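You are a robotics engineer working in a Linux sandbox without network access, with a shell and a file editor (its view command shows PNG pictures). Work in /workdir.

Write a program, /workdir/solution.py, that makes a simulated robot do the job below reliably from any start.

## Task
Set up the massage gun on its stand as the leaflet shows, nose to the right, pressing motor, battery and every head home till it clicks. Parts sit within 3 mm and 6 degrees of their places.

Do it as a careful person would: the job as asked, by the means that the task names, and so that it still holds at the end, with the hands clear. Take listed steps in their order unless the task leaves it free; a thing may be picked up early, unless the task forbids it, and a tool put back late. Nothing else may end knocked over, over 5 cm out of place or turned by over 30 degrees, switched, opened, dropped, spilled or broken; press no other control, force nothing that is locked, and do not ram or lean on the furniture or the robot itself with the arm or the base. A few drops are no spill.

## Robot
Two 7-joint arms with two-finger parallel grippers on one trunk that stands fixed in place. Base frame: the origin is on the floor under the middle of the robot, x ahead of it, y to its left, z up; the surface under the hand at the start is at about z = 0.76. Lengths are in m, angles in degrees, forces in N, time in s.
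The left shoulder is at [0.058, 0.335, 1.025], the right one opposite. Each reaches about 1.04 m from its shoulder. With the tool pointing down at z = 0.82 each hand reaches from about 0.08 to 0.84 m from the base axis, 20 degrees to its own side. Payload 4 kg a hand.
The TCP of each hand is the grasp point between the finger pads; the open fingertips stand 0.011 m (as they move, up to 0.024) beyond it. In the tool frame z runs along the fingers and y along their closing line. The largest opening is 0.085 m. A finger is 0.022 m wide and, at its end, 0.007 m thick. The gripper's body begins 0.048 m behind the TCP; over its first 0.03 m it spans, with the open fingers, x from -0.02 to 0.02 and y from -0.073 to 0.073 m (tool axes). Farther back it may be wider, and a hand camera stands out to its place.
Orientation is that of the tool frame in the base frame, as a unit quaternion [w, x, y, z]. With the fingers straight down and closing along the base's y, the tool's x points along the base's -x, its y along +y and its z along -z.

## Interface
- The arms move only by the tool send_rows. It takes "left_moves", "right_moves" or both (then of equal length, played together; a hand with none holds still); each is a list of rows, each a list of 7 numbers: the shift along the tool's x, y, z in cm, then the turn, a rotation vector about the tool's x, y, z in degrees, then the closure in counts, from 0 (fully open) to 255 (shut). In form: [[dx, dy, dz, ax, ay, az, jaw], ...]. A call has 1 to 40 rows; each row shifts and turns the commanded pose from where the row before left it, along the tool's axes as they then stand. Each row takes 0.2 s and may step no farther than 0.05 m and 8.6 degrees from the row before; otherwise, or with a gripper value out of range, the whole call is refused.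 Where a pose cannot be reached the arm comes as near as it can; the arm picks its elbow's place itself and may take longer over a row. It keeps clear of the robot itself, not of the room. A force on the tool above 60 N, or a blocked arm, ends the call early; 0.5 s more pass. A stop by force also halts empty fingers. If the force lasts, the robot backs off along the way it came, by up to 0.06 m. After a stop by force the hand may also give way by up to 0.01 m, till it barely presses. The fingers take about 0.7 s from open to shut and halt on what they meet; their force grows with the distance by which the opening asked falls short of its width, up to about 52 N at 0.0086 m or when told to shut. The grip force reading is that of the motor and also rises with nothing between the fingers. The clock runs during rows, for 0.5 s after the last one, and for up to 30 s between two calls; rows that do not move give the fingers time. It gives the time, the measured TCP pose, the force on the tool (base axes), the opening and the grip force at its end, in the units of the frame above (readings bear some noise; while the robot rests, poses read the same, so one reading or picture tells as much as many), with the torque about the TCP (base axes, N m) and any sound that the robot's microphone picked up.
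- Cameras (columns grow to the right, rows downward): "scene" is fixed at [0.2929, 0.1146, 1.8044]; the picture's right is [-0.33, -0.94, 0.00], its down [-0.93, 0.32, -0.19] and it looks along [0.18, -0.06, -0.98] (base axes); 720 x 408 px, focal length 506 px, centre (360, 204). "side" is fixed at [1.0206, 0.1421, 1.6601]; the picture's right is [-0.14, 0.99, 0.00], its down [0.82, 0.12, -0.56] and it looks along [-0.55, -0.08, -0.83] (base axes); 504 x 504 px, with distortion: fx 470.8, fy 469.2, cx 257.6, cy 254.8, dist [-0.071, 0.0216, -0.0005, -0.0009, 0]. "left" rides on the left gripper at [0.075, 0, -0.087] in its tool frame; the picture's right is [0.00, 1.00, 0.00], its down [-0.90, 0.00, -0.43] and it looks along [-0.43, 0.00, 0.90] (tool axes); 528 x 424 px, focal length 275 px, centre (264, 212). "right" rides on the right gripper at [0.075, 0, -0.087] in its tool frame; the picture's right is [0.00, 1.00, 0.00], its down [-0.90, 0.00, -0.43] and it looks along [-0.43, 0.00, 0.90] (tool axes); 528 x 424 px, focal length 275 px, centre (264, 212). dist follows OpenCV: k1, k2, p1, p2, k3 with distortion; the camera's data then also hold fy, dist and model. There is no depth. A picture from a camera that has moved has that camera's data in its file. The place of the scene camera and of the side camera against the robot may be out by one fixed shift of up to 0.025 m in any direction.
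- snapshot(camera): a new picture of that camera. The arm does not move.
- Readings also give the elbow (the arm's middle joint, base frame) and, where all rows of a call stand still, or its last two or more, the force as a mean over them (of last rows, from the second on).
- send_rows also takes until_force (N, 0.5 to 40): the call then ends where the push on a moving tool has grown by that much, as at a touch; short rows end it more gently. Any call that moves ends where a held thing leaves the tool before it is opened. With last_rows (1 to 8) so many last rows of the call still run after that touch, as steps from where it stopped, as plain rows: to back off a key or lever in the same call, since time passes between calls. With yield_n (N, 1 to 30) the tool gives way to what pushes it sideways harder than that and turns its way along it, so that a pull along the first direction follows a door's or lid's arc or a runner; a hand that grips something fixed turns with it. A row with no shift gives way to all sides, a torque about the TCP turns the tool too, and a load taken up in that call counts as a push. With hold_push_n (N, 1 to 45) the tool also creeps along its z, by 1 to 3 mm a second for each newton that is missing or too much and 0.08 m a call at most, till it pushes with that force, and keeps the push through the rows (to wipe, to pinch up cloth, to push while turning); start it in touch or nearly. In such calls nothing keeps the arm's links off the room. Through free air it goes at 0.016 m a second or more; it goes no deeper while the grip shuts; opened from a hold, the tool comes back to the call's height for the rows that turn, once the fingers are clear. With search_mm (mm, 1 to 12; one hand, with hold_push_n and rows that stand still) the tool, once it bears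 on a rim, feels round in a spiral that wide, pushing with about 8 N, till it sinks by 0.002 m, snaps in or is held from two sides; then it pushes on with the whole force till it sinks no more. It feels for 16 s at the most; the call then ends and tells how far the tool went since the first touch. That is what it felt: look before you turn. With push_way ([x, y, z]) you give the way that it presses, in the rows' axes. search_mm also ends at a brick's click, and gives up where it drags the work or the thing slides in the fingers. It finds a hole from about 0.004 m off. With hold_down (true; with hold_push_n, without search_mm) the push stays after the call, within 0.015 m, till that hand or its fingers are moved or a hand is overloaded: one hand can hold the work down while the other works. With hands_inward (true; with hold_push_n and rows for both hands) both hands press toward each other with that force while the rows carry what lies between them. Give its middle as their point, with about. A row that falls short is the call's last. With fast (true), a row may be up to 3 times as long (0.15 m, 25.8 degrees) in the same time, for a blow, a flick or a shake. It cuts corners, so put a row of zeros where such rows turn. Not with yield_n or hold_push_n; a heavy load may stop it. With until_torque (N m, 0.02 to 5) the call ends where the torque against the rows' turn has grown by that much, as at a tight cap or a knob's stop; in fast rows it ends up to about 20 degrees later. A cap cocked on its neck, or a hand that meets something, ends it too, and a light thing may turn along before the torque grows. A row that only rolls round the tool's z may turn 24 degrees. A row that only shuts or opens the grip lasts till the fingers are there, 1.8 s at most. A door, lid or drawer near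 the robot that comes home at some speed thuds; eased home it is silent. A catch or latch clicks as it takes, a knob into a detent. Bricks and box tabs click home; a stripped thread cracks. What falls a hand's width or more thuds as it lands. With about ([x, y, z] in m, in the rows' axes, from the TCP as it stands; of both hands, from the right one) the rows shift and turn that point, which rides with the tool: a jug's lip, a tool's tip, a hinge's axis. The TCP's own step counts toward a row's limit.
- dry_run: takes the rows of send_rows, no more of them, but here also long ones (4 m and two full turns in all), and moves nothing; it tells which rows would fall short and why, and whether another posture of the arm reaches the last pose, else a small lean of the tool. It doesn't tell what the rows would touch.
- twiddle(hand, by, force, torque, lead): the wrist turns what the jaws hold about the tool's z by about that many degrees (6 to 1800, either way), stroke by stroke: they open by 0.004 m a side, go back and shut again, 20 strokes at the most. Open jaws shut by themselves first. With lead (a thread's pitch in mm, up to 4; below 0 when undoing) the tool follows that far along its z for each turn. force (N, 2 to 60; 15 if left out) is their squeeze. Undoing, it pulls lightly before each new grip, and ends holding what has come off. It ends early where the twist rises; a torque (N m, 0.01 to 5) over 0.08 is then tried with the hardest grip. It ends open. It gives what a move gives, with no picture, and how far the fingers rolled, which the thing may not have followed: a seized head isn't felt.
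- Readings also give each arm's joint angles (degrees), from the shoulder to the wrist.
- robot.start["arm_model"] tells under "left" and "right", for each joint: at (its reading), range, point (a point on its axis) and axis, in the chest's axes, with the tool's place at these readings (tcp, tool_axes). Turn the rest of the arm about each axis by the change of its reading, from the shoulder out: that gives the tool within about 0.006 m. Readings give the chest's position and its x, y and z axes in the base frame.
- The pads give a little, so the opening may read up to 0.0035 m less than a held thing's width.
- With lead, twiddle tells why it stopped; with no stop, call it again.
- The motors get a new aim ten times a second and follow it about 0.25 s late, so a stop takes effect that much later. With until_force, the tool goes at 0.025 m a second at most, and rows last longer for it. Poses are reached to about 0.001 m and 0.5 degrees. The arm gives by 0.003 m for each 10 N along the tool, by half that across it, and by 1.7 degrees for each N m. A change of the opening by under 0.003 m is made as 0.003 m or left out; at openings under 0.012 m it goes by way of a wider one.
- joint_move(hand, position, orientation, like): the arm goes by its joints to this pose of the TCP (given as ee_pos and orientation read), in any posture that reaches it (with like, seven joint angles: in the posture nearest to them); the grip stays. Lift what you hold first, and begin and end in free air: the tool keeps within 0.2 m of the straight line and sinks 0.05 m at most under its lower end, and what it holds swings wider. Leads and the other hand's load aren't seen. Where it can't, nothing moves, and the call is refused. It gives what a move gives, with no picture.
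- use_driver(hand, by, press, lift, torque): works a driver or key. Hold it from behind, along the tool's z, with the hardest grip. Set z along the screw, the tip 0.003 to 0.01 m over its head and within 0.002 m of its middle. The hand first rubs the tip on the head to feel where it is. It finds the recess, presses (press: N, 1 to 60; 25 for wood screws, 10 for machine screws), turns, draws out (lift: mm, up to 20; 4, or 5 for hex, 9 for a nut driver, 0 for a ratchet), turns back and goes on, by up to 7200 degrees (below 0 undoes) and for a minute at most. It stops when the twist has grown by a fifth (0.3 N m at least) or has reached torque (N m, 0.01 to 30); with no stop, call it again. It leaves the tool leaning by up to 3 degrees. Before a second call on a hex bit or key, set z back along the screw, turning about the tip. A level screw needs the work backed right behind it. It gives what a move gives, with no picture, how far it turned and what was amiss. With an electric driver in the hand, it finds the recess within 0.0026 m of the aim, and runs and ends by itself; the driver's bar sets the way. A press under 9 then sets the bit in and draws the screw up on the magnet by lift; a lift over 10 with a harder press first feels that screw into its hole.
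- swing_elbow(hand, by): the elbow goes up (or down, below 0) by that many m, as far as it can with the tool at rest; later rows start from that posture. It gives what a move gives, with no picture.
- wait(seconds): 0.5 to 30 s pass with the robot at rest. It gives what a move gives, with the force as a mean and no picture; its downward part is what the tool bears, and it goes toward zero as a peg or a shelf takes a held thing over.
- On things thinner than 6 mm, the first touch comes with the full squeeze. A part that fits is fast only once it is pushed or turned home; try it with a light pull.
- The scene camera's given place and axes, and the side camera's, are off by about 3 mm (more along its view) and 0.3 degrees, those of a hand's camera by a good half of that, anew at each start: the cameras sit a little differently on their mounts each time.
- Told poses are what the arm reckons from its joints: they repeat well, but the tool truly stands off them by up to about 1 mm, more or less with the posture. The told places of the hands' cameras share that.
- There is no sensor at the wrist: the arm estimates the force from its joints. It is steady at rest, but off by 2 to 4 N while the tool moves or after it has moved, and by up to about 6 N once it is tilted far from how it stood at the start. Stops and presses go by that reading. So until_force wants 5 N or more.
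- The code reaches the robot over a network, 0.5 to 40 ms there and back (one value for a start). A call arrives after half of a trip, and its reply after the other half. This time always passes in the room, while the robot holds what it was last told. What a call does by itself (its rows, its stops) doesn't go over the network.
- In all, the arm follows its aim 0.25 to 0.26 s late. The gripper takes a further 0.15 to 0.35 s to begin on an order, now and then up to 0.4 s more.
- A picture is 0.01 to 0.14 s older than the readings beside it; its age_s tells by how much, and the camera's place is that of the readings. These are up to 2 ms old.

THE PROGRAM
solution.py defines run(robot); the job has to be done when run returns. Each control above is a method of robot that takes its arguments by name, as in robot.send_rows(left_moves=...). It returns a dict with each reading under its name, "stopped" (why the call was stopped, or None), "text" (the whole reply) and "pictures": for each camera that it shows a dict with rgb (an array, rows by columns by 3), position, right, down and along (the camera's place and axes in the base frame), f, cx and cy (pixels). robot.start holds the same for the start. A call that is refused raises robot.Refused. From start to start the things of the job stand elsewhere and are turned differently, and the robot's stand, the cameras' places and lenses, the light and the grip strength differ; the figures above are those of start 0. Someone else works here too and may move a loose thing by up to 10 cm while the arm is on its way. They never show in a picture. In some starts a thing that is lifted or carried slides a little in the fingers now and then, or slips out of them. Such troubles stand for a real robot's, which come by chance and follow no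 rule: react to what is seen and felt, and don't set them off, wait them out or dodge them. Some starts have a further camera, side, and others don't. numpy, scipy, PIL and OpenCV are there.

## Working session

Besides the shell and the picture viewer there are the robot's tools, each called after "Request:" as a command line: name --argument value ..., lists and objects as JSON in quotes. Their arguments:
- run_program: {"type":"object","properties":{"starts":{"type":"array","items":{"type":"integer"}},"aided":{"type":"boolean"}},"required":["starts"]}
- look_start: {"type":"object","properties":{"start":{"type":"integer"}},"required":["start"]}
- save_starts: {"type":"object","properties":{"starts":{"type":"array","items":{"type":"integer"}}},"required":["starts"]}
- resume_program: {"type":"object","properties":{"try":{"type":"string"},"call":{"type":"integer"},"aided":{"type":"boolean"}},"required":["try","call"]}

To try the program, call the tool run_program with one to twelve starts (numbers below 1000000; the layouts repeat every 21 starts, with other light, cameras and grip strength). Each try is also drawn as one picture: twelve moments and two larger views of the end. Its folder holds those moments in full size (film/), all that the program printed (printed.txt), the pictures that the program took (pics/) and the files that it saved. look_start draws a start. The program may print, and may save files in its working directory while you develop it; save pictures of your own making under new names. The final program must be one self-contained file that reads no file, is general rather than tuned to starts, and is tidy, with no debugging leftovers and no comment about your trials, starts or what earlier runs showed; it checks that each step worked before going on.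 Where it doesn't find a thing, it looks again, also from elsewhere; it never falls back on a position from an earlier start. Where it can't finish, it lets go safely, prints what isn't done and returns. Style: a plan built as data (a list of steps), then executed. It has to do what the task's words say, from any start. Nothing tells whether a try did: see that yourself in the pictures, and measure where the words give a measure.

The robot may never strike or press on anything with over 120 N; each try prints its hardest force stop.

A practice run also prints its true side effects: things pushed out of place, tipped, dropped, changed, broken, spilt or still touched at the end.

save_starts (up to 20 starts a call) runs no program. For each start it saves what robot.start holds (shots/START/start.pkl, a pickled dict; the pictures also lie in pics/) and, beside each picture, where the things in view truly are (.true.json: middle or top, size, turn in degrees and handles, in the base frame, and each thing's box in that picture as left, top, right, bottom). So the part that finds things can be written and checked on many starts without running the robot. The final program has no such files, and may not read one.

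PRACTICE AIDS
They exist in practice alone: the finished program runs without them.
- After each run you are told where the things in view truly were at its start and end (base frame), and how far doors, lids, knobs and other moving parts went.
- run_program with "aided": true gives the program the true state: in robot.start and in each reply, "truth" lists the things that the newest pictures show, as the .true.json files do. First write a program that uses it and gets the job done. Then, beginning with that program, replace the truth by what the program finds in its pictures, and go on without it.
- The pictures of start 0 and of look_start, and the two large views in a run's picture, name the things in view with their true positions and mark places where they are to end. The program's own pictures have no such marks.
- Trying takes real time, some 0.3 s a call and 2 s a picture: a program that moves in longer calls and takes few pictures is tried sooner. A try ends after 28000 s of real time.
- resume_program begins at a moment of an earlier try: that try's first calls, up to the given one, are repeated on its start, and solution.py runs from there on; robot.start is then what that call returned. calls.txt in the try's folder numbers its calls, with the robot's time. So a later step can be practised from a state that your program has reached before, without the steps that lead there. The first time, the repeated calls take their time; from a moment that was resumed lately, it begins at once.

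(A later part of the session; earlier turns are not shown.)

```bash
cd /workdir; ls; ls src dev runs; wc -l src/*; cat src/a_geometry.py src/b_models.py
```

```text
cam.py
dev
pics
rect.py
runs
shots
solution.py
src
start0
tr.py
v
dev:
col.py
collect.py
e1.py
e2.py
e3.py
e4.py
e5.py
fake.py
kin.py
lib0.py
off.py
shape.py
t1.py
t10.py
t2.py
t3.py
t4.py
t5.py
t6.py
t7.py
t8.py
t9.py

runs:
003_start11
004_start17
005_start15
006_start15
007_start15
008_start10
009_start0
009_start1
009_start2
009_start4

src:
a_geometry.py
b_models.py
c_vision.py
d_rig.py
e_grasp.py
  188 src/a_geometry.py
  274 src/b_models.py
  373 src/c_vision.py
  238 src/d_rig.py
  152 src/e_grasp.py
 1225 total
"""Sets up the massage gun and its heads on their stand, as the leaflet shows.

Things are modelled as convex pieces. Their poses are found by fitting the
pieces' outlines to the hand cameras' pictures, and the same pieces serve to
plan grasps and paths that touch nothing. The job itself is the list PLAN.
"""
import functools
import itertools
from collections import namedtuple

import cv2
import numpy as np
from scipy.spatial import ConvexHull
from scipy.spatial.transform import Rotation

MM = 0.001
TABLE_Z = 0.76
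X, Y, Z = np.eye(3)
SIDES = ("left", "right")


class Trouble(Exception):
    """An attempt failed in a way that a new look and a new attempt may mend."""


# ---------------------------------------------------------------- geometry

def unit(v):
    v = np.asarray(v, float)
    return v / np.linalg.norm(v, axis=-1, keepdims=True)


def pose_of(rotation, position):
    pose = np.eye(4)
    pose[:3, :3], pose[:3, 3] = rotation, position
    return pose


def shift(offset):
    return pose_of(np.eye(3), offset)


def turn(axis, degrees):
    return pose_of(Rotation.from_rotvec(unit(axis) * np.radians(degrees)).as_matrix(), 0)


def frame(z, x_hint, position):
    """The pose whose z axis is given and whose x axis lies nearest to the hint."""
    z = unit(z)
    x = unit(x_hint - z * (z @ x_hint))
    return pose_of(np.column_stack([x, np.cross(z, x), z]), position)


def twist(vector):
    """The pose made of a shift (first three numbers) and a rotation vector."""
    return pose_of(Rotation.from_rotvec(vector[3:]).as_matrix(), vector[:3])


def twist_of(pose):
    return np.r_[pose[:3, 3], Rotation.from_matrix(pose[:3, :3]).as_rotvec()]


def moved(pose, points):
    """Points as seen from outside a pose, or from outside each of a stack of poses."""
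    points = np.asarray(points, float)
    if pose.ndim == 2:
        return points @ pose[:3, :3].T + pose[:3, 3]
    return points @ pose[:, :3, :3].transpose(0, 2, 1) + pose[:, None, :3, 3]


def angle_between(a, b):
    return np.degrees(np.arccos(np.clip(np.sum(unit(a) * unit(b), axis=-1), -1, 1)))


def direction(azimuth, elevation):
    a, e = np.radians(azimuth), np.radians(elevation)
    return np.array([np.cos(a) * np.cos(e), np.sin(a) * np.cos(e), np.sin(e)])


inverse = np.linalg.inv


class Solid:
    """A convex piece of one paint, spanned by points given in mm."""

    def __init__(self, points, paint=None):
        points = np.asarray(points, float) * MM
        hull = ConvexHull(points)
        self.paint = paint
        self.points = points[hull.vertices]
        self.facets = points[hull.simplices]
        planes = np.unique(hull.equations.round(6), axis=0)
        self.normals, self.offsets = planes[:, :3], planes[:, 3]
        self.low, self.high = self.points.min(0), self.points.max(0)
        self.centre = (self.low + self.high) / 2
        self.radius = np.linalg.norm(self.points - self.centre, axis=1).max()

    def skin(self, spacing):
        """Points all over the surface, about `spacing` apart, corners first."""
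        points = [self.points]
        for corners in self.facets:
            n = int(np.linalg.norm(corners - np.roll(corners, 1, 0), axis=1).max() / spacing * 1.5) + 1
            i, j = np.triu_indices(n + 1)
            points.append(np.column_stack([i, j - i, n - j]) / n @ corners)
        points = np.vstack(points)
        cells = np.round((points - self.centre) / spacing).astype(int)
        return points[np.unique(cells, axis=0, return_index=True)[1]]

    def entry(self, eye, rays):
        """How far along each ray from the eye the piece begins (infinite for a miss)."""
        slope = rays @ self.normals.T
        with np.errstate(divide="ignore", invalid="ignore"):
            cut = -(self.normals @ eye + self.offsets) / slope
        enter = np.where(slope < 0, cut, 0).max(1)
        leave = np.where(slope >= 0, cut, np.inf).min(1)
        return np.where(enter < leave, enter, np.inf)


def block(xs, ys, zs, paint=None):
    return Solid(list(itertools.product(xs, ys, zs)), paint)


def lathe(profile, paint=None, pose=np.eye(4), squash=1.0, sides=32):
    """A round piece from (radius, height) pairs; the pose's position is in mm."""
    angles = np.arange(sides) * 2 * np.pi / sides
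    stretch = 1 + (np.pi / sides) ** 2 / 3
    points = [(r * stretch * np.cos(a), r * stretch * squash * np.sin(a), z)
              for r, z in profile for a in angles]
    return Solid(moved(pose, points), paint)


def dome(radius, centre, half_height, start=0, steps=6):
    """The profile of an ellipsoid, from the latitude `start` up to its pole."""
    return [(radius * np.cos(a), centre + half_height * np.sin(a))
            for a in np.radians(np.linspace(start, 90, steps + 1))]


class Body:
    """A rigid thing made of convex pieces."""

    def __init__(self, name, solids, pose=None):
        self.name, self.solids, self.pose = name, solids, pose
        self.low = np.min([s.low for s in solids], axis=0)
        self.high = np.max([s.high for s in solids], axis=0)
        self.middle = (self.low + self.high) / 2
        self.corners = np.vstack([s.points for s in solids])

    def at(self, pose):
        return Body(self.name, self.solids, pose)

    def centre(self):
        return moved(self.pose, self.middle)

    def gaps(self, points, reach):
        """A lower bound of each point's distance; beyond `reach` it isn't worked out."""
        gaps = np.full(len(points), np.inf)
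        corners = moved(self.pose, list(itertools.product(*zip(self.low, self.high))))
        low, high = corners.min(0) - reach, corners.max(0) + reach
        near = np.flatnonzero((points[:, 2] < high[2]) & (points[:, 1] > low[1]) & (points[:, 1] < high[1]))
        local = moved(inverse(self.pose), points[near])
        for solid in self.solids:
            close = ((local > solid.low - reach) & (local < solid.high + reach)).all(1)
            if close.any():
                gap = (local[close] @ solid.normals.T + solid.offsets).max(1)
                gaps[near[close]] = np.minimum(gaps[near[close]], gap)
        return gaps

    def entries(self, eye, rays):
        """For each piece, how far along each ray it begins."""
        eye, rays = moved(inverse(self.pose), eye), rays @ self.pose[:3, :3]
        entries = np.full((len(self.solids), len(rays)), np.inf)
        for i, solid in enumerate(self.solids):
            towards = solid.centre - eye
            near = towards @ towards - (rays @ towards) ** 2 < solid.radius ** 2
            if near.any():
                entries[i, near] = solid.entry(eye, rays[near])
        return entries


def clearance(bodies, points, reach=0.02):
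    """The least distance, up to `reach`, from each of a stack of point sets to the bodies."""
    flat = points.reshape(-1, 3)
    gaps = np.full(len(flat), float(reach))
    for body in bodies:
        gaps = np.minimum(gaps, body.gaps(flat, reach))
    return gaps.reshape(points.shape[:-1]).min(-1)


# ------------------------------------------------- the things, sizes in mm

ALONG_X = turn(Y, 90)
HEADS = {"flat": "blue", "bullet": "red", "fork": "green",
         "wedge": "yellow", "thumb": "orange", "cushion": "white"}
RINGS = {name: (-125 + 50 * i, -35) for i, name in enumerate(HEADS)}
WELLS = {"handle": (-40, 35, 21.3), "battery": (105, 35, 19.3)}
HOLDERS = [(210, 0), (290, 0), (290, -80), (-210, 0), (-290, 0), (-210, 75), (-290, 75)]
PEG = (-264, -78)
STAND_HEIGHT, BOARD_HEIGHT = 32, 14
SHOULDER = 112
NOSE = (80, 0, 40)


def disc(x, y, z, radius, paint):
    return lathe([(radius, z - 0.2), (radius, z)], paint, shift([x, y, 0]))


def stand_solids():
    solids = [block((-151.7, 151.7), (-71.7, 71.7), (0, STAND_HEIGHT), "grey")]
    for name, (x, y) in RINGS.items():
        solids += [disc(x, y, STAND_HEIGHT + 0.2, 18.5, HEADS[name]),
                   disc(x, y, STAND_HEIGHT + 0.4, 8.3, "black")]
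    return solids + [disc(x, y, STAND_HEIGHT + 0.2, r, "black") for x, y, r in WELLS.values()]


def board_solids():
    top = (BOARD_HEIGHT, 38)
    return [block((-330, 330), (-110, 110), (0, BOARD_HEIGHT), "wood"),
            block((185, 315), (-18, 18), top, "wood"), block((265, 315), (-98, -62), top, "wood"),
            block((-315, -185), (-18, 18), top, "wood"), block((-315, -185), (57, 93), top, "wood"),
            lathe([(22, BOARD_HEIGHT), (22, 26)], "wood", shift([*PEG, 0])),
            lathe([(15, 26), (15, 38)], "wood", shift([*PEG, 0]))]


def rounded(levels, paint):
    """A piece with round corners from (half length, half width, corner radius, height) levels."""
    return Solid([(sx * (x - r + r * np.cos(a)), sy * (y - r + r * np.sin(a)), z) for x, y, r, z in levels
                  for sx in (-1, 1) for sy in (-1, 1) for a in np.linspace(0, np.pi / 2, 5)], paint)


def box_solids():
    return [rounded([(116, 78, 26, 0), (127, 89, 28, 160)], "cream"),
            rounded([(136, 98, 36, 160), (136, 98, 36, 177)], "cream"),
            block((-153, 153), (-40, 40), (132, 170))]


def leaflet_solids():
    return [Solid([(x, y, z) for x in (-210, 210) for y, z in ((-96, 0), (0, 265), (96, 0))], "cream")]


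def head_solids(name):
    paint = HEADS.get(name, "black")
    stem = [lathe([(6.5, 0), (8, 1.5), (8, 18)], "black"), lathe([(12, 18), (12, 34)], paint)]
    if name == "fork":
        prong = [(6, 46)] + dome(6, 64.6, 6, steps=3)
        yoke = [(15.7, 6.7, 2.5, 34), (17.8, 8.8, 3.5, 36.3), (17.8, 8.8, 3.5, 44.6), (15.7, 6.7, 2.5, 46.8)]
        return stem + [rounded(yoke, paint)] + [lathe(prong, paint, shift([x, 0, 0]), sides=16) for x in (-11.5, 11.5)]
    if name == "wedge":
        return stem + [rounded([(17, 11.1, 1.5, 35), (17, 3.2, 1.5, 67.2)], paint)]
    profile = {
        "flat": [(12, 34), (18.9, 42), (18.9, 54), (17.4, 55.8)],
        "bullet": [(11, 34), (11, 52.5), (9.9, 60), (6.7, 69), (3.9, 72.5), (0, 73.8)],
        "thumb": [(12, 34), (13.3, 42), (14, 50), (13.4, 57), (10.2, 63.5), (7, 66.5), (0, 68)],
        "cushion": [(18, 33.5), (18, 58), (10, 60)],
        "ball": dome(23, 53, 23, -60, 10),
    }[name]
    return stem + [lathe(profile, paint, squash=0.76 if name == "thumb" else 1)]


def motor_solids():
    axis = shift([0, 0, NOSE[2]]) @ ALONG_X
    return [lathe([(20, 0), (20, 24)], "black"),
            lathe([(23.8, -52), (26, -49.8), (26, 30)], "steel", axis), lathe([(26.2, 30), (26.2, 35)], "blue", axis),
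            lathe([(26, 35), (26, 42.4), (16, 58.3)], "steel", axis),
            lathe([(13.8, 58.3), (13.8, NOSE[0])], "steel", axis),
            lathe([(8.2, NOSE[0]), (8.2, NOSE[0] + 0.2)], "black", axis)]


def part_solids(name):
    """A part's pieces; z is its axis, with the end that goes in at 0, and x is its wide way."""
    if name == "battery":
        return [lathe([(17, 0), (18.9, 2), (18.9, 50)], "black"), lathe([(18.9, 50), (18.9, 70.5), (17.8, 71.6)], "teal")]
    if name == "handle":
        return [lathe([(19.3, 0), (20.8, 1.5), (20.8, SHOULDER)], "black"),
                lathe([(15, SHOULDER), (15, 122.6), (13.6, 124)], "silver")]
    return motor_solids() if name == "motor" else head_solids(name)


# A hold is a place for the pads: its pose in the part, the turns about the axis at which
# the jaws can close on it, its width, and how unwelcome it is.
Hold = namedtuple("Hold", "pose spins width cost")
ANY_WAY, WIDE_WAY, THIN_WAY = tuple(range(0, 360, 15)), (90, 270), (0, 180)


def hold(height, spins, width, cost=0.0, roll=0):
    return Hold(shift(height * MM * Z) @ turn(X, roll), spins, width * MM, cost)


# paint, patch: what marks a part out and where; symmetry: the turn about its axis after which it
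# looks the same (0 if it is round); rests: how it lies when it has fallen over.
Kind = namedtuple("Kind", "paint patch symmetry rests holds")
COLLAR = hold(21, ANY_WAY, 24, 0.6)
PARTS = {
    "battery": Kind("teal", (0, 0, 61), 0, [turn(X, 90)],
                    [hold(56, ANY_WAY, 37.8), hold(44, ANY_WAY, 37.8), hold(30, ANY_WAY, 37.8), hold(14, ANY_WAY, 37.8, 0.4)]),
    "handle": Kind("silver", (0, 0, 121), 0, [turn(X, 90)],
                   [hold(96, ANY_WAY, 41.6), hold(75, ANY_WAY, 41.6), hold(40, ANY_WAY, 41.6, 0.3)]),
    "motor": Kind("silver", (5, 0, 45), 360, [turn(X, 102), turn(X, -102)],
                  [hold(40, THIN_WAY, 52, abs(roll) / 80, roll) for roll in (0, 15, -15, 30, -30, 60, -60, 90, -90)]),
    "ball": Kind("black", (0, 0, 53), 0, [turn(X, 73)], [hold(53, ANY_WAY, 45.6)]),
    "flat": Kind("blue", (0, 0, 44), 0, [turn(X, 75)], [hold(48, ANY_WAY, 37.8), COLLAR]),
    "bullet": Kind("red", (0, 0, 44), 0, [turn(X, 92)],
                   [hold(46, ANY_WAY, 22), hold(40, ANY_WAY, 24, 0.2), hold(52, ANY_WAY, 22, 0.3), COLLAR]),
    "fork": Kind("green", (0, 0, 42), 180, [turn(X, 100)],
                 [hold(50, WIDE_WAY, 35.6), hold(42, WIDE_WAY, 35.6, 0.1), hold(60, WIDE_WAY, 35, 0.2),
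                  hold(46, THIN_WAY, 17.6, 0.4), hold(50, (70, 110, 250, 290), 36.5, 1.0), COLLAR]),
    "wedge": Kind("yellow", (0, 0, 44), 180, [turn(X, 103)],
                  [hold(48, WIDE_WAY, 34), hold(56, WIDE_WAY, 34, 0.1), COLLAR]),
    "thumb": Kind("orange", (0, 0, 44), 180, [turn(X, 93)],
                  [hold(50, WIDE_WAY, 28), hold(50, THIN_WAY, 21.3), COLLAR]),
    "cushion": Kind("white", (0, 0, 48), 0, [turn(X, 90)], [hold(47, ANY_WAY, 36), COLLAR]),
}


# ------------------------------------------------------------- the robot

WIDEST = 0.0852
WIDTH_PER_COUNT = 0.000333
WRIST_TO_TCP = 0.309
CAMERA_MOUNT = frame([-0.4305, 0, 0.9026], Y, [0.075, 0, -0.087])
HAND_SOLIDS = [
    Solid([(x, s * y, z) for x in (-20, 20) for s in (-1, 1) for y, z in ((20, -46), (42, -80), (38, -100))]),
    lathe([(38, -230), (38, -90)], sides=12),
    block((37, 97), (-14, 14), (-116, -82)),
    block((-57, -37), (-22, 22), (-117, -80)),
    block((35, 84), (-50, 50), (-163, -139)),
    lathe([(55, -365), (55, -255), (44, -170)], sides=12),
]
HAND_SKIN = np.vstack([solid.skin(spacing * MM) for solid, spacing
                       in zip(HAND_SOLIDS, (14, 20, 12, 14, 16, 36))])


def fingertip(width):
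    """How far the fingertips stand beyond the TCP at an opening."""
    return np.sqrt(0.05715 ** 2 - (width / 2 - 0.0055) ** 2) - 0.0329


def finger_solids(width):
    """The pad, the finger and the links behind it, for both sides."""
    half, tip = width / 2 / MM, fingertip(width) / MM
    closure = 1 - width / WIDEST
    outlines = [
        [(7, half, tip), (7, half + 7, tip), (11, half, tip - 4), (11, half + 7, tip - 4),
         (11, half, tip - 38), (11, half + 7, tip - 38)],
        [(8, half + 7, tip - 5), (8, half + 12, tip - 7), (9, half + 14, tip - 14),
         (9, half + 7, tip - 40), (9, half + 15, tip - 40)],
        [(20, half + 2, tip - 44), (20, half + 13, tip - 39), (14, half + 31, tip - 48),
         (14, 69 - 7 * closure, -87 + 24 * closure), (20, 8, -77), (14, 32, -92)],
    ]
    return [Solid([(sx * x, sy * y, z) for x, y, z in outline for sx in (-1, 1)])
            for outline in outlines for sy in (-1, 1)]


@functools.lru_cache(maxsize=None)
def hand_model(width_mm):
    """A hand's pieces at an opening, points on its fingers, and points all over it."""
    fingers = finger_solids(width_mm * MM)
    tips = np.vstack([solid.skin(5 * MM) for solid in fingers[:4]])
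    links = np.vstack([solid.skin(13 * MM) for solid in fingers[4:]])
    return fingers + HAND_SOLIDS, tips, np.vstack([links, HAND_SKIN])


def hand_clearance(bodies, tools, width, reach=0.02):
    """The room around a hand at a stack of poses; all but the fingers count 3 mm thicker."""
    _, tips, rest = hand_model(round(width / MM))
    return np.minimum(clearance(bodies, moved(tools, tips), reach),
                      clearance(bodies, moved(tools, rest), reach + 3 * MM) - 3 * MM)


def spin(axis, angles):
    """Rotation matrices about one axis for an array of angles in radians."""
    cross = np.cross(np.eye(3), axis)
    angles = np.asarray(angles)[..., None, None]
    return np.eye(3) + np.sin(angles) * cross + (1 - np.cos(angles)) * (cross @ cross)


class Arm:
    """The kinematics of one arm; postures are joint angles in radians."""

    def __init__(self, model, chest):
        self.rest = np.radians(model["at"])
        self.limits = np.radians(model["range"])
        self.pivots = np.array(model["point"]) + chest
        self.axes = unit(model["axis"])
        self.tool = pose_of(Rotation.from_matrix(np.transpose(model["tool_axes"])).as_matrix(),
                            np.array(model["tcp"]) + chest)
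        tools, pivots, axes = self.forward(np.zeros((1, 7)))
        self.signs = np.sign(axes[0].sum(1))
        self.upright = tools[0, :3, :3]
        self.shoulder = pivots[0, 1]
        self.upper, self.fore = np.linalg.norm(pivots[0, [3, 5]] - pivots[0, [1, 3]], axis=1)

    def forward(self, postures):
        """Tool poses, and each joint's pivot and axis, for a stack of postures."""
        pose = np.tile(np.eye(4), (len(postures), 1, 1))
        pivots, axes = [], []
        for i in range(7):
            pivots.append(pose[:, :3, :3] @ self.pivots[i] + pose[:, :3, 3])
            axes.append(pose[:, :3, :3] @ self.axes[i])
            joint = np.tile(np.eye(4), (len(postures), 1, 1))
            joint[:, :3, :3] = spin(self.axes[i], postures[:, i] - self.rest[i])
            joint[:, :3, 3] = self.pivots[i] - joint[:, :3, :3] @ self.pivots[i]
            pose = pose @ joint
        return pose @ self.tool, np.stack(pivots, 1), np.stack(axes, 1)

    def postures(self, tools):
        """Rough postures for a stack of tool poses, by elbow place and flip, and their strain."""
        swivels = np.radians(np.arange(-75, 76, 15))
        span = tools[:, :3, 3] - WRIST_TO_TCP * tools[:, :3, 2] - self.shoulder
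        length = np.linalg.norm(span, axis=1)[:, None, None]
        along = span[:, None] / length
        across = unit(np.cross(along, Z) + 1e-9)
        outward = np.cos(swivels)[:, None] * np.cross(across, along) + np.sin(swivels)[:, None] * across
        cosine = np.clip((length ** 2 + self.upper ** 2 - self.fore ** 2) / (2 * length * self.upper), -1, 1)
        upper = cosine * along + np.sqrt(1 - cosine ** 2) * outward
        a1, a2 = np.arctan2(upper[..., 1], upper[..., 0]), np.arccos(np.clip(upper[..., 2], -1, 1))
        rotation = spin(Z, a1) @ spin(Y, a2)
        fore = np.einsum("nkij,nki->nkj", rotation, unit(span[:, None] - self.upper * upper))
        a3, a4 = np.arctan2(fore[..., 1], fore[..., 0]), np.arccos(np.clip(fore[..., 2], -1, 1))
        rotation = rotation @ spin(Z, a3) @ spin(Y, a4)
        wrist = rotation.swapaxes(-1, -2) @ (tools[:, :3, :3] @ self.upright.T)[:, None]
        angles = np.stack([a1, a2, a3, a4, np.arctan2(wrist[..., 1, 2], wrist[..., 0, 2]),
                           np.arccos(np.clip(wrist[..., 2, 2], -1, 1)),
                           np.arctan2(wrist[..., 2, 1], -wrist[..., 2, 0])], axis=-1)
        flipped = angles * [1, 1, 1, 1, 1, -1, 1] + np.pi * np.array([0, 0, 0, 0, 1, 0, 1])
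        postures = (np.concatenate([angles, flipped], axis=1) * self.signs + np.pi) % (2 * np.pi) - np.pi
        room = np.degrees(np.minimum(postures - self.limits[:, 0], self.limits[:, 1] - postures))
        room[..., 3] -= 8
        strain = (np.maximum(0, 1 - room / 30) ** 2).sum(-1) * 2 + 0.4 * np.tile(swivels, 2) ** 2
        strain += np.maximum(0, 1 - np.abs(np.degrees(postures[..., 5])) / 20)
        return postures, np.where(room.min(-1) > 6, strain, np.inf)

    def solve(self, tool, posture):
        """The posture near the given one that reaches a tool pose exactly, or None."""
        for _ in range(30):
            reached, pivots, axes = (v[0] for v in self.forward(posture[None]))
            error = np.r_[tool[:3, 3] - reached[:3, 3], 0.3 * twist_of(tool @ inverse(reached))[3:]]
            if np.linalg.norm(error) < 1e-4:
                return posture
            jacobian = np.vstack([np.cross(axes, reached[:3, 3] - pivots).T, 0.3 * axes.T])
            step = jacobian.T @ np.linalg.solve(jacobian @ jacobian.T + 1e-5 * np.eye(6), error)
            posture = np.clip(posture + step * min(1, 0.25 / np.abs(step).max()),
                              self.limits[:, 0] + 0.04, self.limits[:, 1] - 0.04)
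        return None

    def bones(self, postures):
        """Points along the middle of the upper arm and the forearm."""
        pivots = self.forward(postures)[1]
        share = np.linspace(0, 1, 9)[:, None]
        return np.concatenate([pivots[:, [a]] * (1 - share) + pivots[:, [b]] * share
                               for a, b in ((1, 3), (3, 5))], axis=1)[:, 3:]

    def links(self, posture):
        """The upper arm and the forearm as bodies."""
        pivots = self.forward(posture[None])[1][0]
        links = []
        for start, end in ((pivots[1], pivots[3]), (pivots[3], pivots[5])):
            length = np.linalg.norm(end - start) / MM
            tube = lathe([(35, -55), (60, -25), (60, length + 25), (35, length + 55)], sides=8)
            links.append(Body("arm", [tube], frame(end - start, Y + 0.01 * X, start)))
        return links
```

```bash
cd /workdir; cat src/c_vision.py
```

```text
# ---------------------------------------------------------------- seeing

# Each paint's hue and its spread in degrees, then its ranges of saturation and of value.
PAINTS = {
    "blue": (218, 16, 0.37, 2, 0.18, 2), "red": (1, 11, 0.38, 2, 0.18, 2),
    "green": (140, 22, 0.3, 2, 0.13, 2), "yellow": (49, 12, 0.45, 2, 0.25, 2),
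    "orange": (23, 9, 0.56, 2, 0.25, 2), "teal": (181, 17, 0.3, 2, 0.13, 2),
    "wood": (36, 18, 0.15, 0.7, 0.16, 2),
    "cream": (0, 200, -1, 0.36, 0.33, 2), "white": (0, 200, -1, 0.17, 0.42, 2),
    "silver": (0, 200, -1, 0.2, 0.24, 2), "grey": (0, 200, -1, 0.2, 0.1, 0.8),
    "steel": (0, 200, -1, 0.27, 0.06, 2), "black": (0, 200, -1, 0.4, -1, 0.37),
}
DULL = ("black", "grey", "silver", "steel")
BRIGHT = ("white", "silver", "steel", "cream")
LOOK_ALIKES = {"white": BRIGHT, "silver": BRIGHT, "cream": BRIGHT + ("grey", "wood")}
STAND_TINT = (0.95, 0.99, 1.06)


def likeness(rgb, paint):
    """How well, from 0 to 1, colours go with a paint."""
    hue, saturation, value = np.moveaxis(cv2.cvtColor(np.ascontiguousarray(rgb), cv2.COLOR_RGB2HSV), -1, 0)
    middle, spread, dullest, fullest, darkest, brightest = PAINTS[paint]
    margins = [(spread - np.abs((hue - middle + 180) % 360 - 180)) / 10,
               (saturation - dullest) / 0.14, (fullest - saturation * np.minimum(1, value / 0.2)) / 0.14,
               (value - darkest) / 0.12, (brightest - value) / 0.16]
    if paint == "cream":
        margins.append(((rgb[..., :2].mean(-1) - rgb[..., 2]) / (value + 0.01) + 0.035) / 0.04)
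    return np.clip(0.5 + np.min(margins, axis=0), 0, 1)


class Lens:
    """What has been learnt about a hand's camera: how it sits and its colour cast."""

    def __init__(self):
        self.mount = np.eye(4)
        self.gains = np.ones(3, np.float32)


class View:
    """A picture, the pose of its camera and the parts of the robot that may be in it."""

    def __init__(self, picture, lens, robot_parts):
        axes = np.column_stack([picture["right"], picture["down"], picture["along"]])
        self.told = pose_of(Rotation.from_matrix(axes).as_matrix(), picture["position"])
        self.lens, self.robot_parts = lens, robot_parts
        self.error = np.eye(4)
        self.rgb = np.asarray(picture["rgb"], np.float32) / 255
        self.size = np.array(self.rgb.shape[1::-1])
        self.focal = picture["f"]
        self.middle = np.array([picture["cx"], picture["cy"]]) - 0.5

    @property
    def pose(self):
        return self.told @ self.lens.mount @ self.error

    @property
    def eye(self):
        return self.pose[:3, 3]

    def project(self, points):
        local = moved(inverse(self.pose), points)
        return local[..., :2] / np.maximum(local[..., 2:], 1e-3) * self.focal + self.middle

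    def inside(self, pixels, border=3):
        return ((pixels > border) & (pixels < self.size - 1 - border)).all(-1)

    def rays(self, pixels):
        return unit(np.c_[(pixels - self.middle) / self.focal, np.ones(len(pixels))]) @ self.pose[:3, :3].T

    def colours(self, pixels):
        pixels = np.clip(pixels, -9, 9999).astype(np.float32)
        return cv2.remap(self.rgb, pixels, None, cv2.INTER_LINEAR, borderMode=cv2.BORDER_REPLICATE) * self.lens.gains

    def mask(self, solids, pose, grow=0):
        """Where in the picture some pieces lie."""
        mask = np.zeros(self.rgb.shape[:2], np.uint8)
        for solid in solids:
            points = moved(pose, solid.points)
            points = points[(points - self.eye) @ self.pose[:3, 2] > 0.02]
            if len(points) > 2:
                cv2.fillConvexPoly(mask, cv2.convexHull(self.project(points).round().astype(np.int32)), 1)
        return cv2.dilate(mask, np.ones((2 * grow + 1,) * 2, np.uint8)) > 0

    def overhead(self, image, points):
        """An image that goes with the picture, read at a grid of points; NaN where they are unseen."""
        image = image.astype(np.float32)
        for body in self.robot_parts:
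            image[self.mask(body.solids, body.pose, 3)] = np.nan
        pixels = np.clip(self.project(points), -9, 9999).astype(np.float32)
        return cv2.remap(image, pixels, None, cv2.INTER_LINEAR, borderValue=(np.nan,) * 3)


def first_hits(bodies, eye, rays):
    """For each ray: how far off the first piece is, and that piece."""
    depths, pieces = [np.full((1, len(rays)), 9.0)], [None]
    for body in bodies:
        towards = body.centre() - eye
        if (towards @ towards - (rays @ towards) ** 2).min() < np.sum((body.high - body.middle) ** 2):
            depths.append(body.entries(eye, rays))
            pieces += body.solids
    depths = np.vstack(depths)
    return depths.min(0), np.array(pieces)[depths.argmin(0)]


def outline(body, view, others):
    """Points on the visible borders of a body's paints: places, normals in the picture, paints."""
    points, normals, owners = [], [], []
    for solid in body.solids:
        corners = moved(body.pose, solid.points)
        if solid.paint is None or ((corners - view.eye) @ view.pose[:3, 2]).min() < 0.01:
            continue
        pixels = view.project(corners)
        ring = cv2.convexHull(pixels.astype(np.float32), returnPoints=False)[:, 0]
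        edges = np.roll(pixels[ring], -1, 0) - pixels[ring]
        lengths = np.linalg.norm(edges, axis=1) + 1e-9
        count = int(np.clip(lengths.sum() / 3, 10, 70))
        marks = np.interp((np.arange(count) + 0.5) / count * lengths.sum(),
                          np.r_[0, np.cumsum(lengths)], np.arange(len(ring) + 1))
        edge, share = marks.astype(int), (marks % 1)[:, None]
        points.append(corners[ring[edge]] * (1 - share) + corners[np.roll(ring, -1)[edge]] * share)
        normals.append(edges[edge][:, ::-1] * [1, -1] / lengths[edge, None])
        owners += [solid] * count
    if not owners:
        return np.zeros((0, 3)), np.zeros((0, 2)), np.array([])
    points, normals, owners = np.vstack(points), np.vstack(normals), np.array(owners)
    pixels, count = view.project(points), len(points)
    rays = view.rays(np.vstack([pixels - 0.8 * normals, pixels + 1.5 * normals]))
    own_depths, own = first_hits([body], view.eye, rays)
    depths, _ = first_hits(others + view.robot_parts, view.eye, rays)
    paints = np.array([solid.paint for solid in owners])
    beyond = np.array([solid and solid.paint for solid in own[count:]])
    in_front = own_depths[:count] < np.minimum(depths[:count], depths[count:]) + 0.003
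    keep = view.inside(pixels) & (own[:count] == owners) & (beyond != paints) & in_front
    return points[keep], normals[keep], paints[keep]


Edges = namedtuple("Edges", "points normals offsets weights evidence")


def find_edges(body, view, others, reach):
    """Where the picture shows a body's outline, searched for up to `reach` m to both sides of it."""
    points, normals, paints = outline(body, view, others)
    if not len(points):
        return Edges(points, normals, *np.zeros((3, 0)))
    scale = view.focal / np.linalg.norm(points - view.eye, axis=1)
    spread = np.maximum(1.3, reach * scale / 2)[:, None]
    half = int(min(40, 2 * spread.max())) + 5
    steps = np.arange(-half, half + 1.0)
    lines = view.project(points)[:, None] + steps[:, None] * normals[:, None]
    tangents = (normals[:, ::-1] * [1, -1])[:, None]
    colours = (view.colours(lines - 0.8 * tangents) + view.colours(lines + 0.8 * tangents)) / 2
    match = np.zeros(colours.shape[:2], np.float32)
    for paint in set(paints):
        match[paints == paint] = likeness(colours[paints == paint], paint)
    within = (np.roll(match, 2, 1) + np.roll(match, 3, 1)) / 2
    without = (np.roll(match, -2, 1) + np.roll(match, -3, 1)) / 2
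    slope = np.linalg.norm(np.roll(colours, -1, 1) - np.roll(colours, 1, 1)
                           + 0.4 * (np.roll(colours, -2, 1) - np.roll(colours, 2, 1)), axis=-1)
    before, after = np.roll(slope, 1, 1), np.roll(slope, -1, 1)
    contrast = np.linalg.norm(np.roll(colours, -2, 1) + np.roll(colours, -3, 1)
                              - np.roll(colours, 2, 1) - np.roll(colours, 3, 1), axis=-1) / 2
    dull = np.isin(paints, DULL)[:, None]
    quality = contrast ** 2 / (contrast ** 2 + 0.1 ** 2) * within * (1 - np.where(dull, 0.6, 0.9) * without)
    quality *= (slope >= before) & (slope > after) & (np.abs(steps) < half - 2) & view.inside(lines, 1)
    score = quality * np.exp(-0.5 * (steps / spread) ** 2)
    best = np.arange(len(points)), score.argmax(1)
    fine = (after - before)[best] / (2 * np.maximum((2 * slope - before - after)[best], 1e-6))
    evidence = score[best] - (1 - within[:, half]) - np.where(dull[:, 0], 0, (within * without)[:, half])
    return Edges(points, normals, steps[best[1]] + np.clip(fine, -0.5, 0.5), np.sqrt(score * quality)[best], evidence)


def leeway(millimetres, degrees):
    """How far a pose may be out, along and about its own axes."""
    return np.r_[np.broadcast_to(millimetres, 3) * MM, np.radians(np.broadcast_to(degrees, 3))]


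FREE, UPRIGHT, STEADY = leeway(15, 25), leeway((15, 15, 2), (1, 1, 25)), leeway((3, 3, 0.3), (0.1, 0.1, 1))
ARM_ERROR, MOUNT_ERROR = leeway(0.6, 0.08), leeway(2, 0.2)
Fit = namedtuple("Fit", "body evidence quality")


def fit(guesses, views, others, reaches, calibrate=False):
    """Moves bodies, each given with its leeway, till their outlines lie on the pictures' edges.

    The views may shift a little too; with `calibrate`, so may the cameras on their mounts.
    """
    bodies = [body for body, _ in guesses]
    lenses = list(dict.fromkeys(view.lens for view in views)) if calibrate else []
    scales = np.concatenate([give for _, give in guesses] + [ARM_ERROR] * len(views) + [MOUNT_ERROR] * len(lenses))
    state = np.zeros((len(scales) // 6, 6))
    first_view, first_lens = len(bodies), len(bodies) + len(views)
    for i, lens in enumerate(lenses):
        state[first_lens + i] = twist_of(lens.mount)
    for view in views:
        view.error = np.eye(4)
    for reach in reaches:
        rows, offsets, weights, tolerances, evidence = [], [], [], [], [[] for _ in bodies]
        for (b, body), (v, view) in itertools.product(enumerate(bodies), enumerate(views)):
            edges = find_edges(body, view, others + bodies[:b] + bodies[b + 1:], reach)
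            local = moved(inverse(view.pose), edges.points)
            slant = -np.sum(edges.normals * local[:, :2], axis=1) / local[:, 2]
            gradient = np.c_[edges.normals, slant] * view.focal / local[:, 2:]
            own = gradient @ view.pose[:3, :3].T @ body.pose[:3, :3]
            row = np.zeros((len(local), len(state), 6))
            row[:, b] = np.c_[own, np.cross(moved(inverse(body.pose), edges.points) - body.middle, own)]
            row[:, first_view + v] = -np.c_[gradient, np.cross(local, gradient)]
            if calibrate:
                row[:, first_lens + lenses.index(view.lens)] = row[:, first_view + v]
            rows.append(row.reshape(len(local), state.size) * scales)
            offsets.append(edges.offsets)
            weights.append(edges.weights)
            tolerances.append(np.maximum(0.5, reach * view.focal / local[:, 2] / 4))
            evidence[b] += list(edges.evidence)
        rows, offsets, weights, tolerances = map(np.concatenate, (rows, offsets, weights, tolerances))
        step = np.zeros(state.size)
        for widen in (3, 2, 1, 1):
            trust = weights / (1 + ((offsets - rows @ step) / (widen * tolerances)) ** 2) / (2 * tolerances) ** 2
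            step = np.linalg.solve(rows.T * trust @ rows + np.eye(state.size),
                                   rows.T * trust @ offsets - state.ravel() / scales)
        step = (step * scales).reshape(-1, 6)
        state += step
        bodies = [body.at(body.pose @ shift(body.middle) @ twist(change) @ shift(-body.middle))
                  for body, change in zip(bodies, step)]
        for view, error in zip(views, state[first_view:]):
            view.error = twist(error)
        for lens, mount in zip(lenses, state[first_lens:]):
            lens.mount = twist(mount)
    return [Fit(body, np.sum(found), np.sum(found) / max(len(found), 25)) for body, found in zip(bodies, evidence)]


CERTAIN, LIKELY = 0.5, 0.15
COARSE = (0.016, 0.012, 0.008)
FINE = (0.008, 0.005, 0.003, 0.002, 0.0015, 0.0015)


def best_fit(guesses, views, others, rounds=(COARSE, FINE)):
    """The fit that the pictures bear out best among several guesses at one thing."""
    fits = []
    for reaches in rounds:
        fits = [(fit([guess], views, others, reaches)[0], guess[1]) for guess in guesses]
        fits.sort(key=lambda pair: -pair[0].evidence)
        guesses = [(found.body, give) for found, give in fits[:5]]
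    return fits[0][0] if fits else None


CELL = 0.005
NEARBY = 0.16
GRID = np.stack(np.meshgrid(np.arange(0.35, 1.1, CELL), np.arange(-0.75, 0.8, CELL), [0.0], indexing="ij"), -1)[:, :, 0]


def paint_maps(views, paint, heights, ignore=()):
    """For each height, a map of how well the views agree on a paint; that of known bodies is left out."""
    layers = []
    for view in views:
        image = likeness(cv2.blur(view.rgb * view.lens.gains, (2, 2)), paint)
        for body in ignore:
            image[view.mask([s for s in body.solids if s.paint in LOOK_ALIKES.get(paint, [paint])], body.pose, 1)] = 0
        points = np.concatenate([GRID + height * Z for height in heights])
        layers.append(view.overhead(image, points).reshape(len(heights), *GRID.shape[:2]))
    return (np.nansum(layers, 0) / np.maximum(np.isfinite(layers).sum(0), min(2, len(views)))).astype(np.float32)


def peaks(scores, count, spacing):
    """The layer and the place of the highest points in a stack of maps."""
    scores = scores.copy()
    for _ in range(count):
        layer, i, j = np.unravel_index(scores.argmax(), scores.shape)
        if scores[layer, i, j] < 0.05:
            return
        yield layer, GRID[i, j]
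        scores[:, np.linalg.norm(GRID - GRID[i, j], axis=-1) < spacing] = 0


def search(views, body, pieces, base, headings, ignore=()):
    """Likely poses of a large upright body that stands at a known height, by the paints of some pieces."""
    size = int(np.linalg.norm(body.high[:2]) / CELL) + 8
    offsets = np.stack(np.meshgrid(*[np.arange(-size, size + 1) * CELL] * 2, [0.0], indexing="ij"), -1)[:, :, 0]
    scores = np.zeros((len(headings), *GRID.shape[:2]), np.float32)
    for solid in pieces:
        low, high = solid.low[2], solid.high[2]
        levels = np.arange(high - min(0.01, (high - low) / 2), low, -0.06)
        for level, layer in zip(levels, paint_maps(views, solid.paint, base + levels, ignore)):
            for score, heading in zip(scores, headings):
                local = offsets @ turn(Z, heading)[:3, :3] + level * Z
                gaps = (local @ solid.normals.T + solid.offsets)[..., np.abs(solid.normals[:, 2]) < 0.9].max(-1)
                inner, outer = (gaps < 0.003) & (gaps > -0.025), (gaps > 0.003) & (gaps < 0.025)
                kernel = (inner / inner.sum() - outer / outer.sum()) / len(levels) / len(pieces)
                score += cv2.filter2D(layer, -1, kernel.astype(np.float32))
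    guesses = [body.at(shift(place + base * Z) @ turn(Z, headings[i])) for i, place in peaks(scores, 12, 0.025)]
    return [guess for guess in guesses if guess.solids[0].paint == "wood" or all(
        np.linalg.norm(guess.centre() - known.centre()) > 0.18 for known in ignore)][:8]


def sightings(views, paint, heights, ignore, near, foot=0):
    """Points where the views agree on a small patch of a paint, best with black `foot` m under it."""
    scores = np.array([cv2.GaussianBlur(layer, (0, 0), 0.006 / CELL) - cv2.GaussianBlur(layer, (0, 0), 0.022 / CELL)
                       for layer in paint_maps(views, paint, heights, ignore)])
    if foot:
        scores *= 0.3 + 0.7 * np.minimum(*(paint_maps(views, "black", heights - share * foot) for share in (0.7, 1.3)))
    if near is not None:
        scores[:, np.linalg.norm(GRID[..., :2] - near[:2], axis=-1) > NEARBY] = 0
    count = 3 if paint not in BRIGHT + DULL else 16 if foot else 6
    return [place + heights[i] * Z for i, place in peaks(scores, count, 0.03)]


def heaps(views, board):
    """Large coloured things beside the board, such as cloth, as blocks to keep off."""
    found = []
    for paint in ("red", "blue", "green"):
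        patches = (paint_maps(views, paint, [TABLE_Z + 0.03])[0] > 0.55).astype(np.uint8)
        patches[board.gaps((GRID + (TABLE_Z + 0.005) * Z).reshape(-1, 3), 0.01).reshape(patches.shape) < 0] = 0
        count, labels = cv2.connectedComponents(cv2.morphologyEx(patches, cv2.MORPH_OPEN, np.ones((3, 3))))
        for cells in (GRID[labels == label] / MM for label in range(1, count)):
            if len(cells) * CELL ** 2 > 0.006:
                middle = cells.mean(0)
                points = np.vstack([cells, cells + 70 * Z, middle + 0.7 * (cells - middle) + 115 * Z])
                found.append(Body(f"heap {len(found)}", [Solid(points)], shift(TABLE_Z * Z)))
    return found


def balance(views, stand):
    """Sets each camera's colour gains by the grey of the stand."""
    spots = moved(stand.pose, [(x * MM, 0, STAND_HEIGHT * MM) for x in range(-140, 141, 10)])
    for lens in {view.lens for view in views}:
        lens.gains = np.ones(3, np.float32)
        greys = np.vstack([view.overhead(view.rgb, spots[None])[0] for view in views if view.lens is lens])
        greys = greys[(greys.max(1) < 0.9) & (greys.min(1) > 0.1)]
        if len(greys) > 10:
            lens.gains = np.float32(STAND_TINT / np.median(greys / greys.mean(1, keepdims=True), axis=0))


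def ground(point, known):
    """The spot on the table, the board or the stand that lies under a point."""
    floors = [body for body in known if body.name in ("board", "stand")]
    depth = first_hits(floors, point, -Z[None])[0][0]
    return point - min(depth, point[2] - TABLE_Z) * Z


def locate(part, views, known, near=None):
    """The best fit of a part: tried in the holders, and standing or lying wherever its paint shows."""
    board = next(body for body in known if body.name == "board")
    kind = PARTS[part.name]
    patch = np.array(kind.patch) * MM
    standing = [turn(Z, angle) for angle in range(0, kind.symmetry or 1, 45)]
    lying = [turn(Z, heading) @ rest for heading in range(0, 360, 30) for rest in kind.rests]
    seats = {"motor": [(*PEG, 26)], "battery": [], "handle": []}.get(part.name, [(x, y, 20) for x, y in HOLDERS])

    def in_holders():
        return [(board.pose @ shift(np.array(seat) * MM) @ attitude, UPRIGHT) for seat in seats for attitude in standing]

    def standing_free():
        foot = 0 if seats else patch[2] - part.solids[0].centre[2]
        points = sightings(views, kind.paint, TABLE_Z + patch[2] + np.arange(0, 0.05, 0.007), known, near, foot)
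        feet = [point - patch[2] * Z for point in points] + [ground(point, known) for point in points if foot]
        return [(shift(point) @ attitude, UPRIGHT if i >= len(points) else FREE)
                for i, point in enumerate(feet) for attitude in standing]

    def fallen_over():
        points = sightings(views, kind.paint, TABLE_Z + np.arange(0.012, 0.085, 0.009), known, near)
        return [(shift(point) @ attitude @ shift(-patch), FREE) for point in points for attitude in lying]

    best = None
    for stage in (in_holders, standing_free, fallen_over):
        guesses = [(part.at(pose), give) for pose, give in stage()]
        found = best_fit([(guess, give) for guess, give in guesses if clearance(known, guess.centre()[None]) > 0
                          and (near is None or np.linalg.norm(guess.centre() - near) < NEARBY)], views, known)
        if found and (best is None or found.evidence > best.evidence):
            best = found
        if best and best.quality > (LIKELY if stage is in_holders and part.name == "motor" else CERTAIN):
            break
    return best
```

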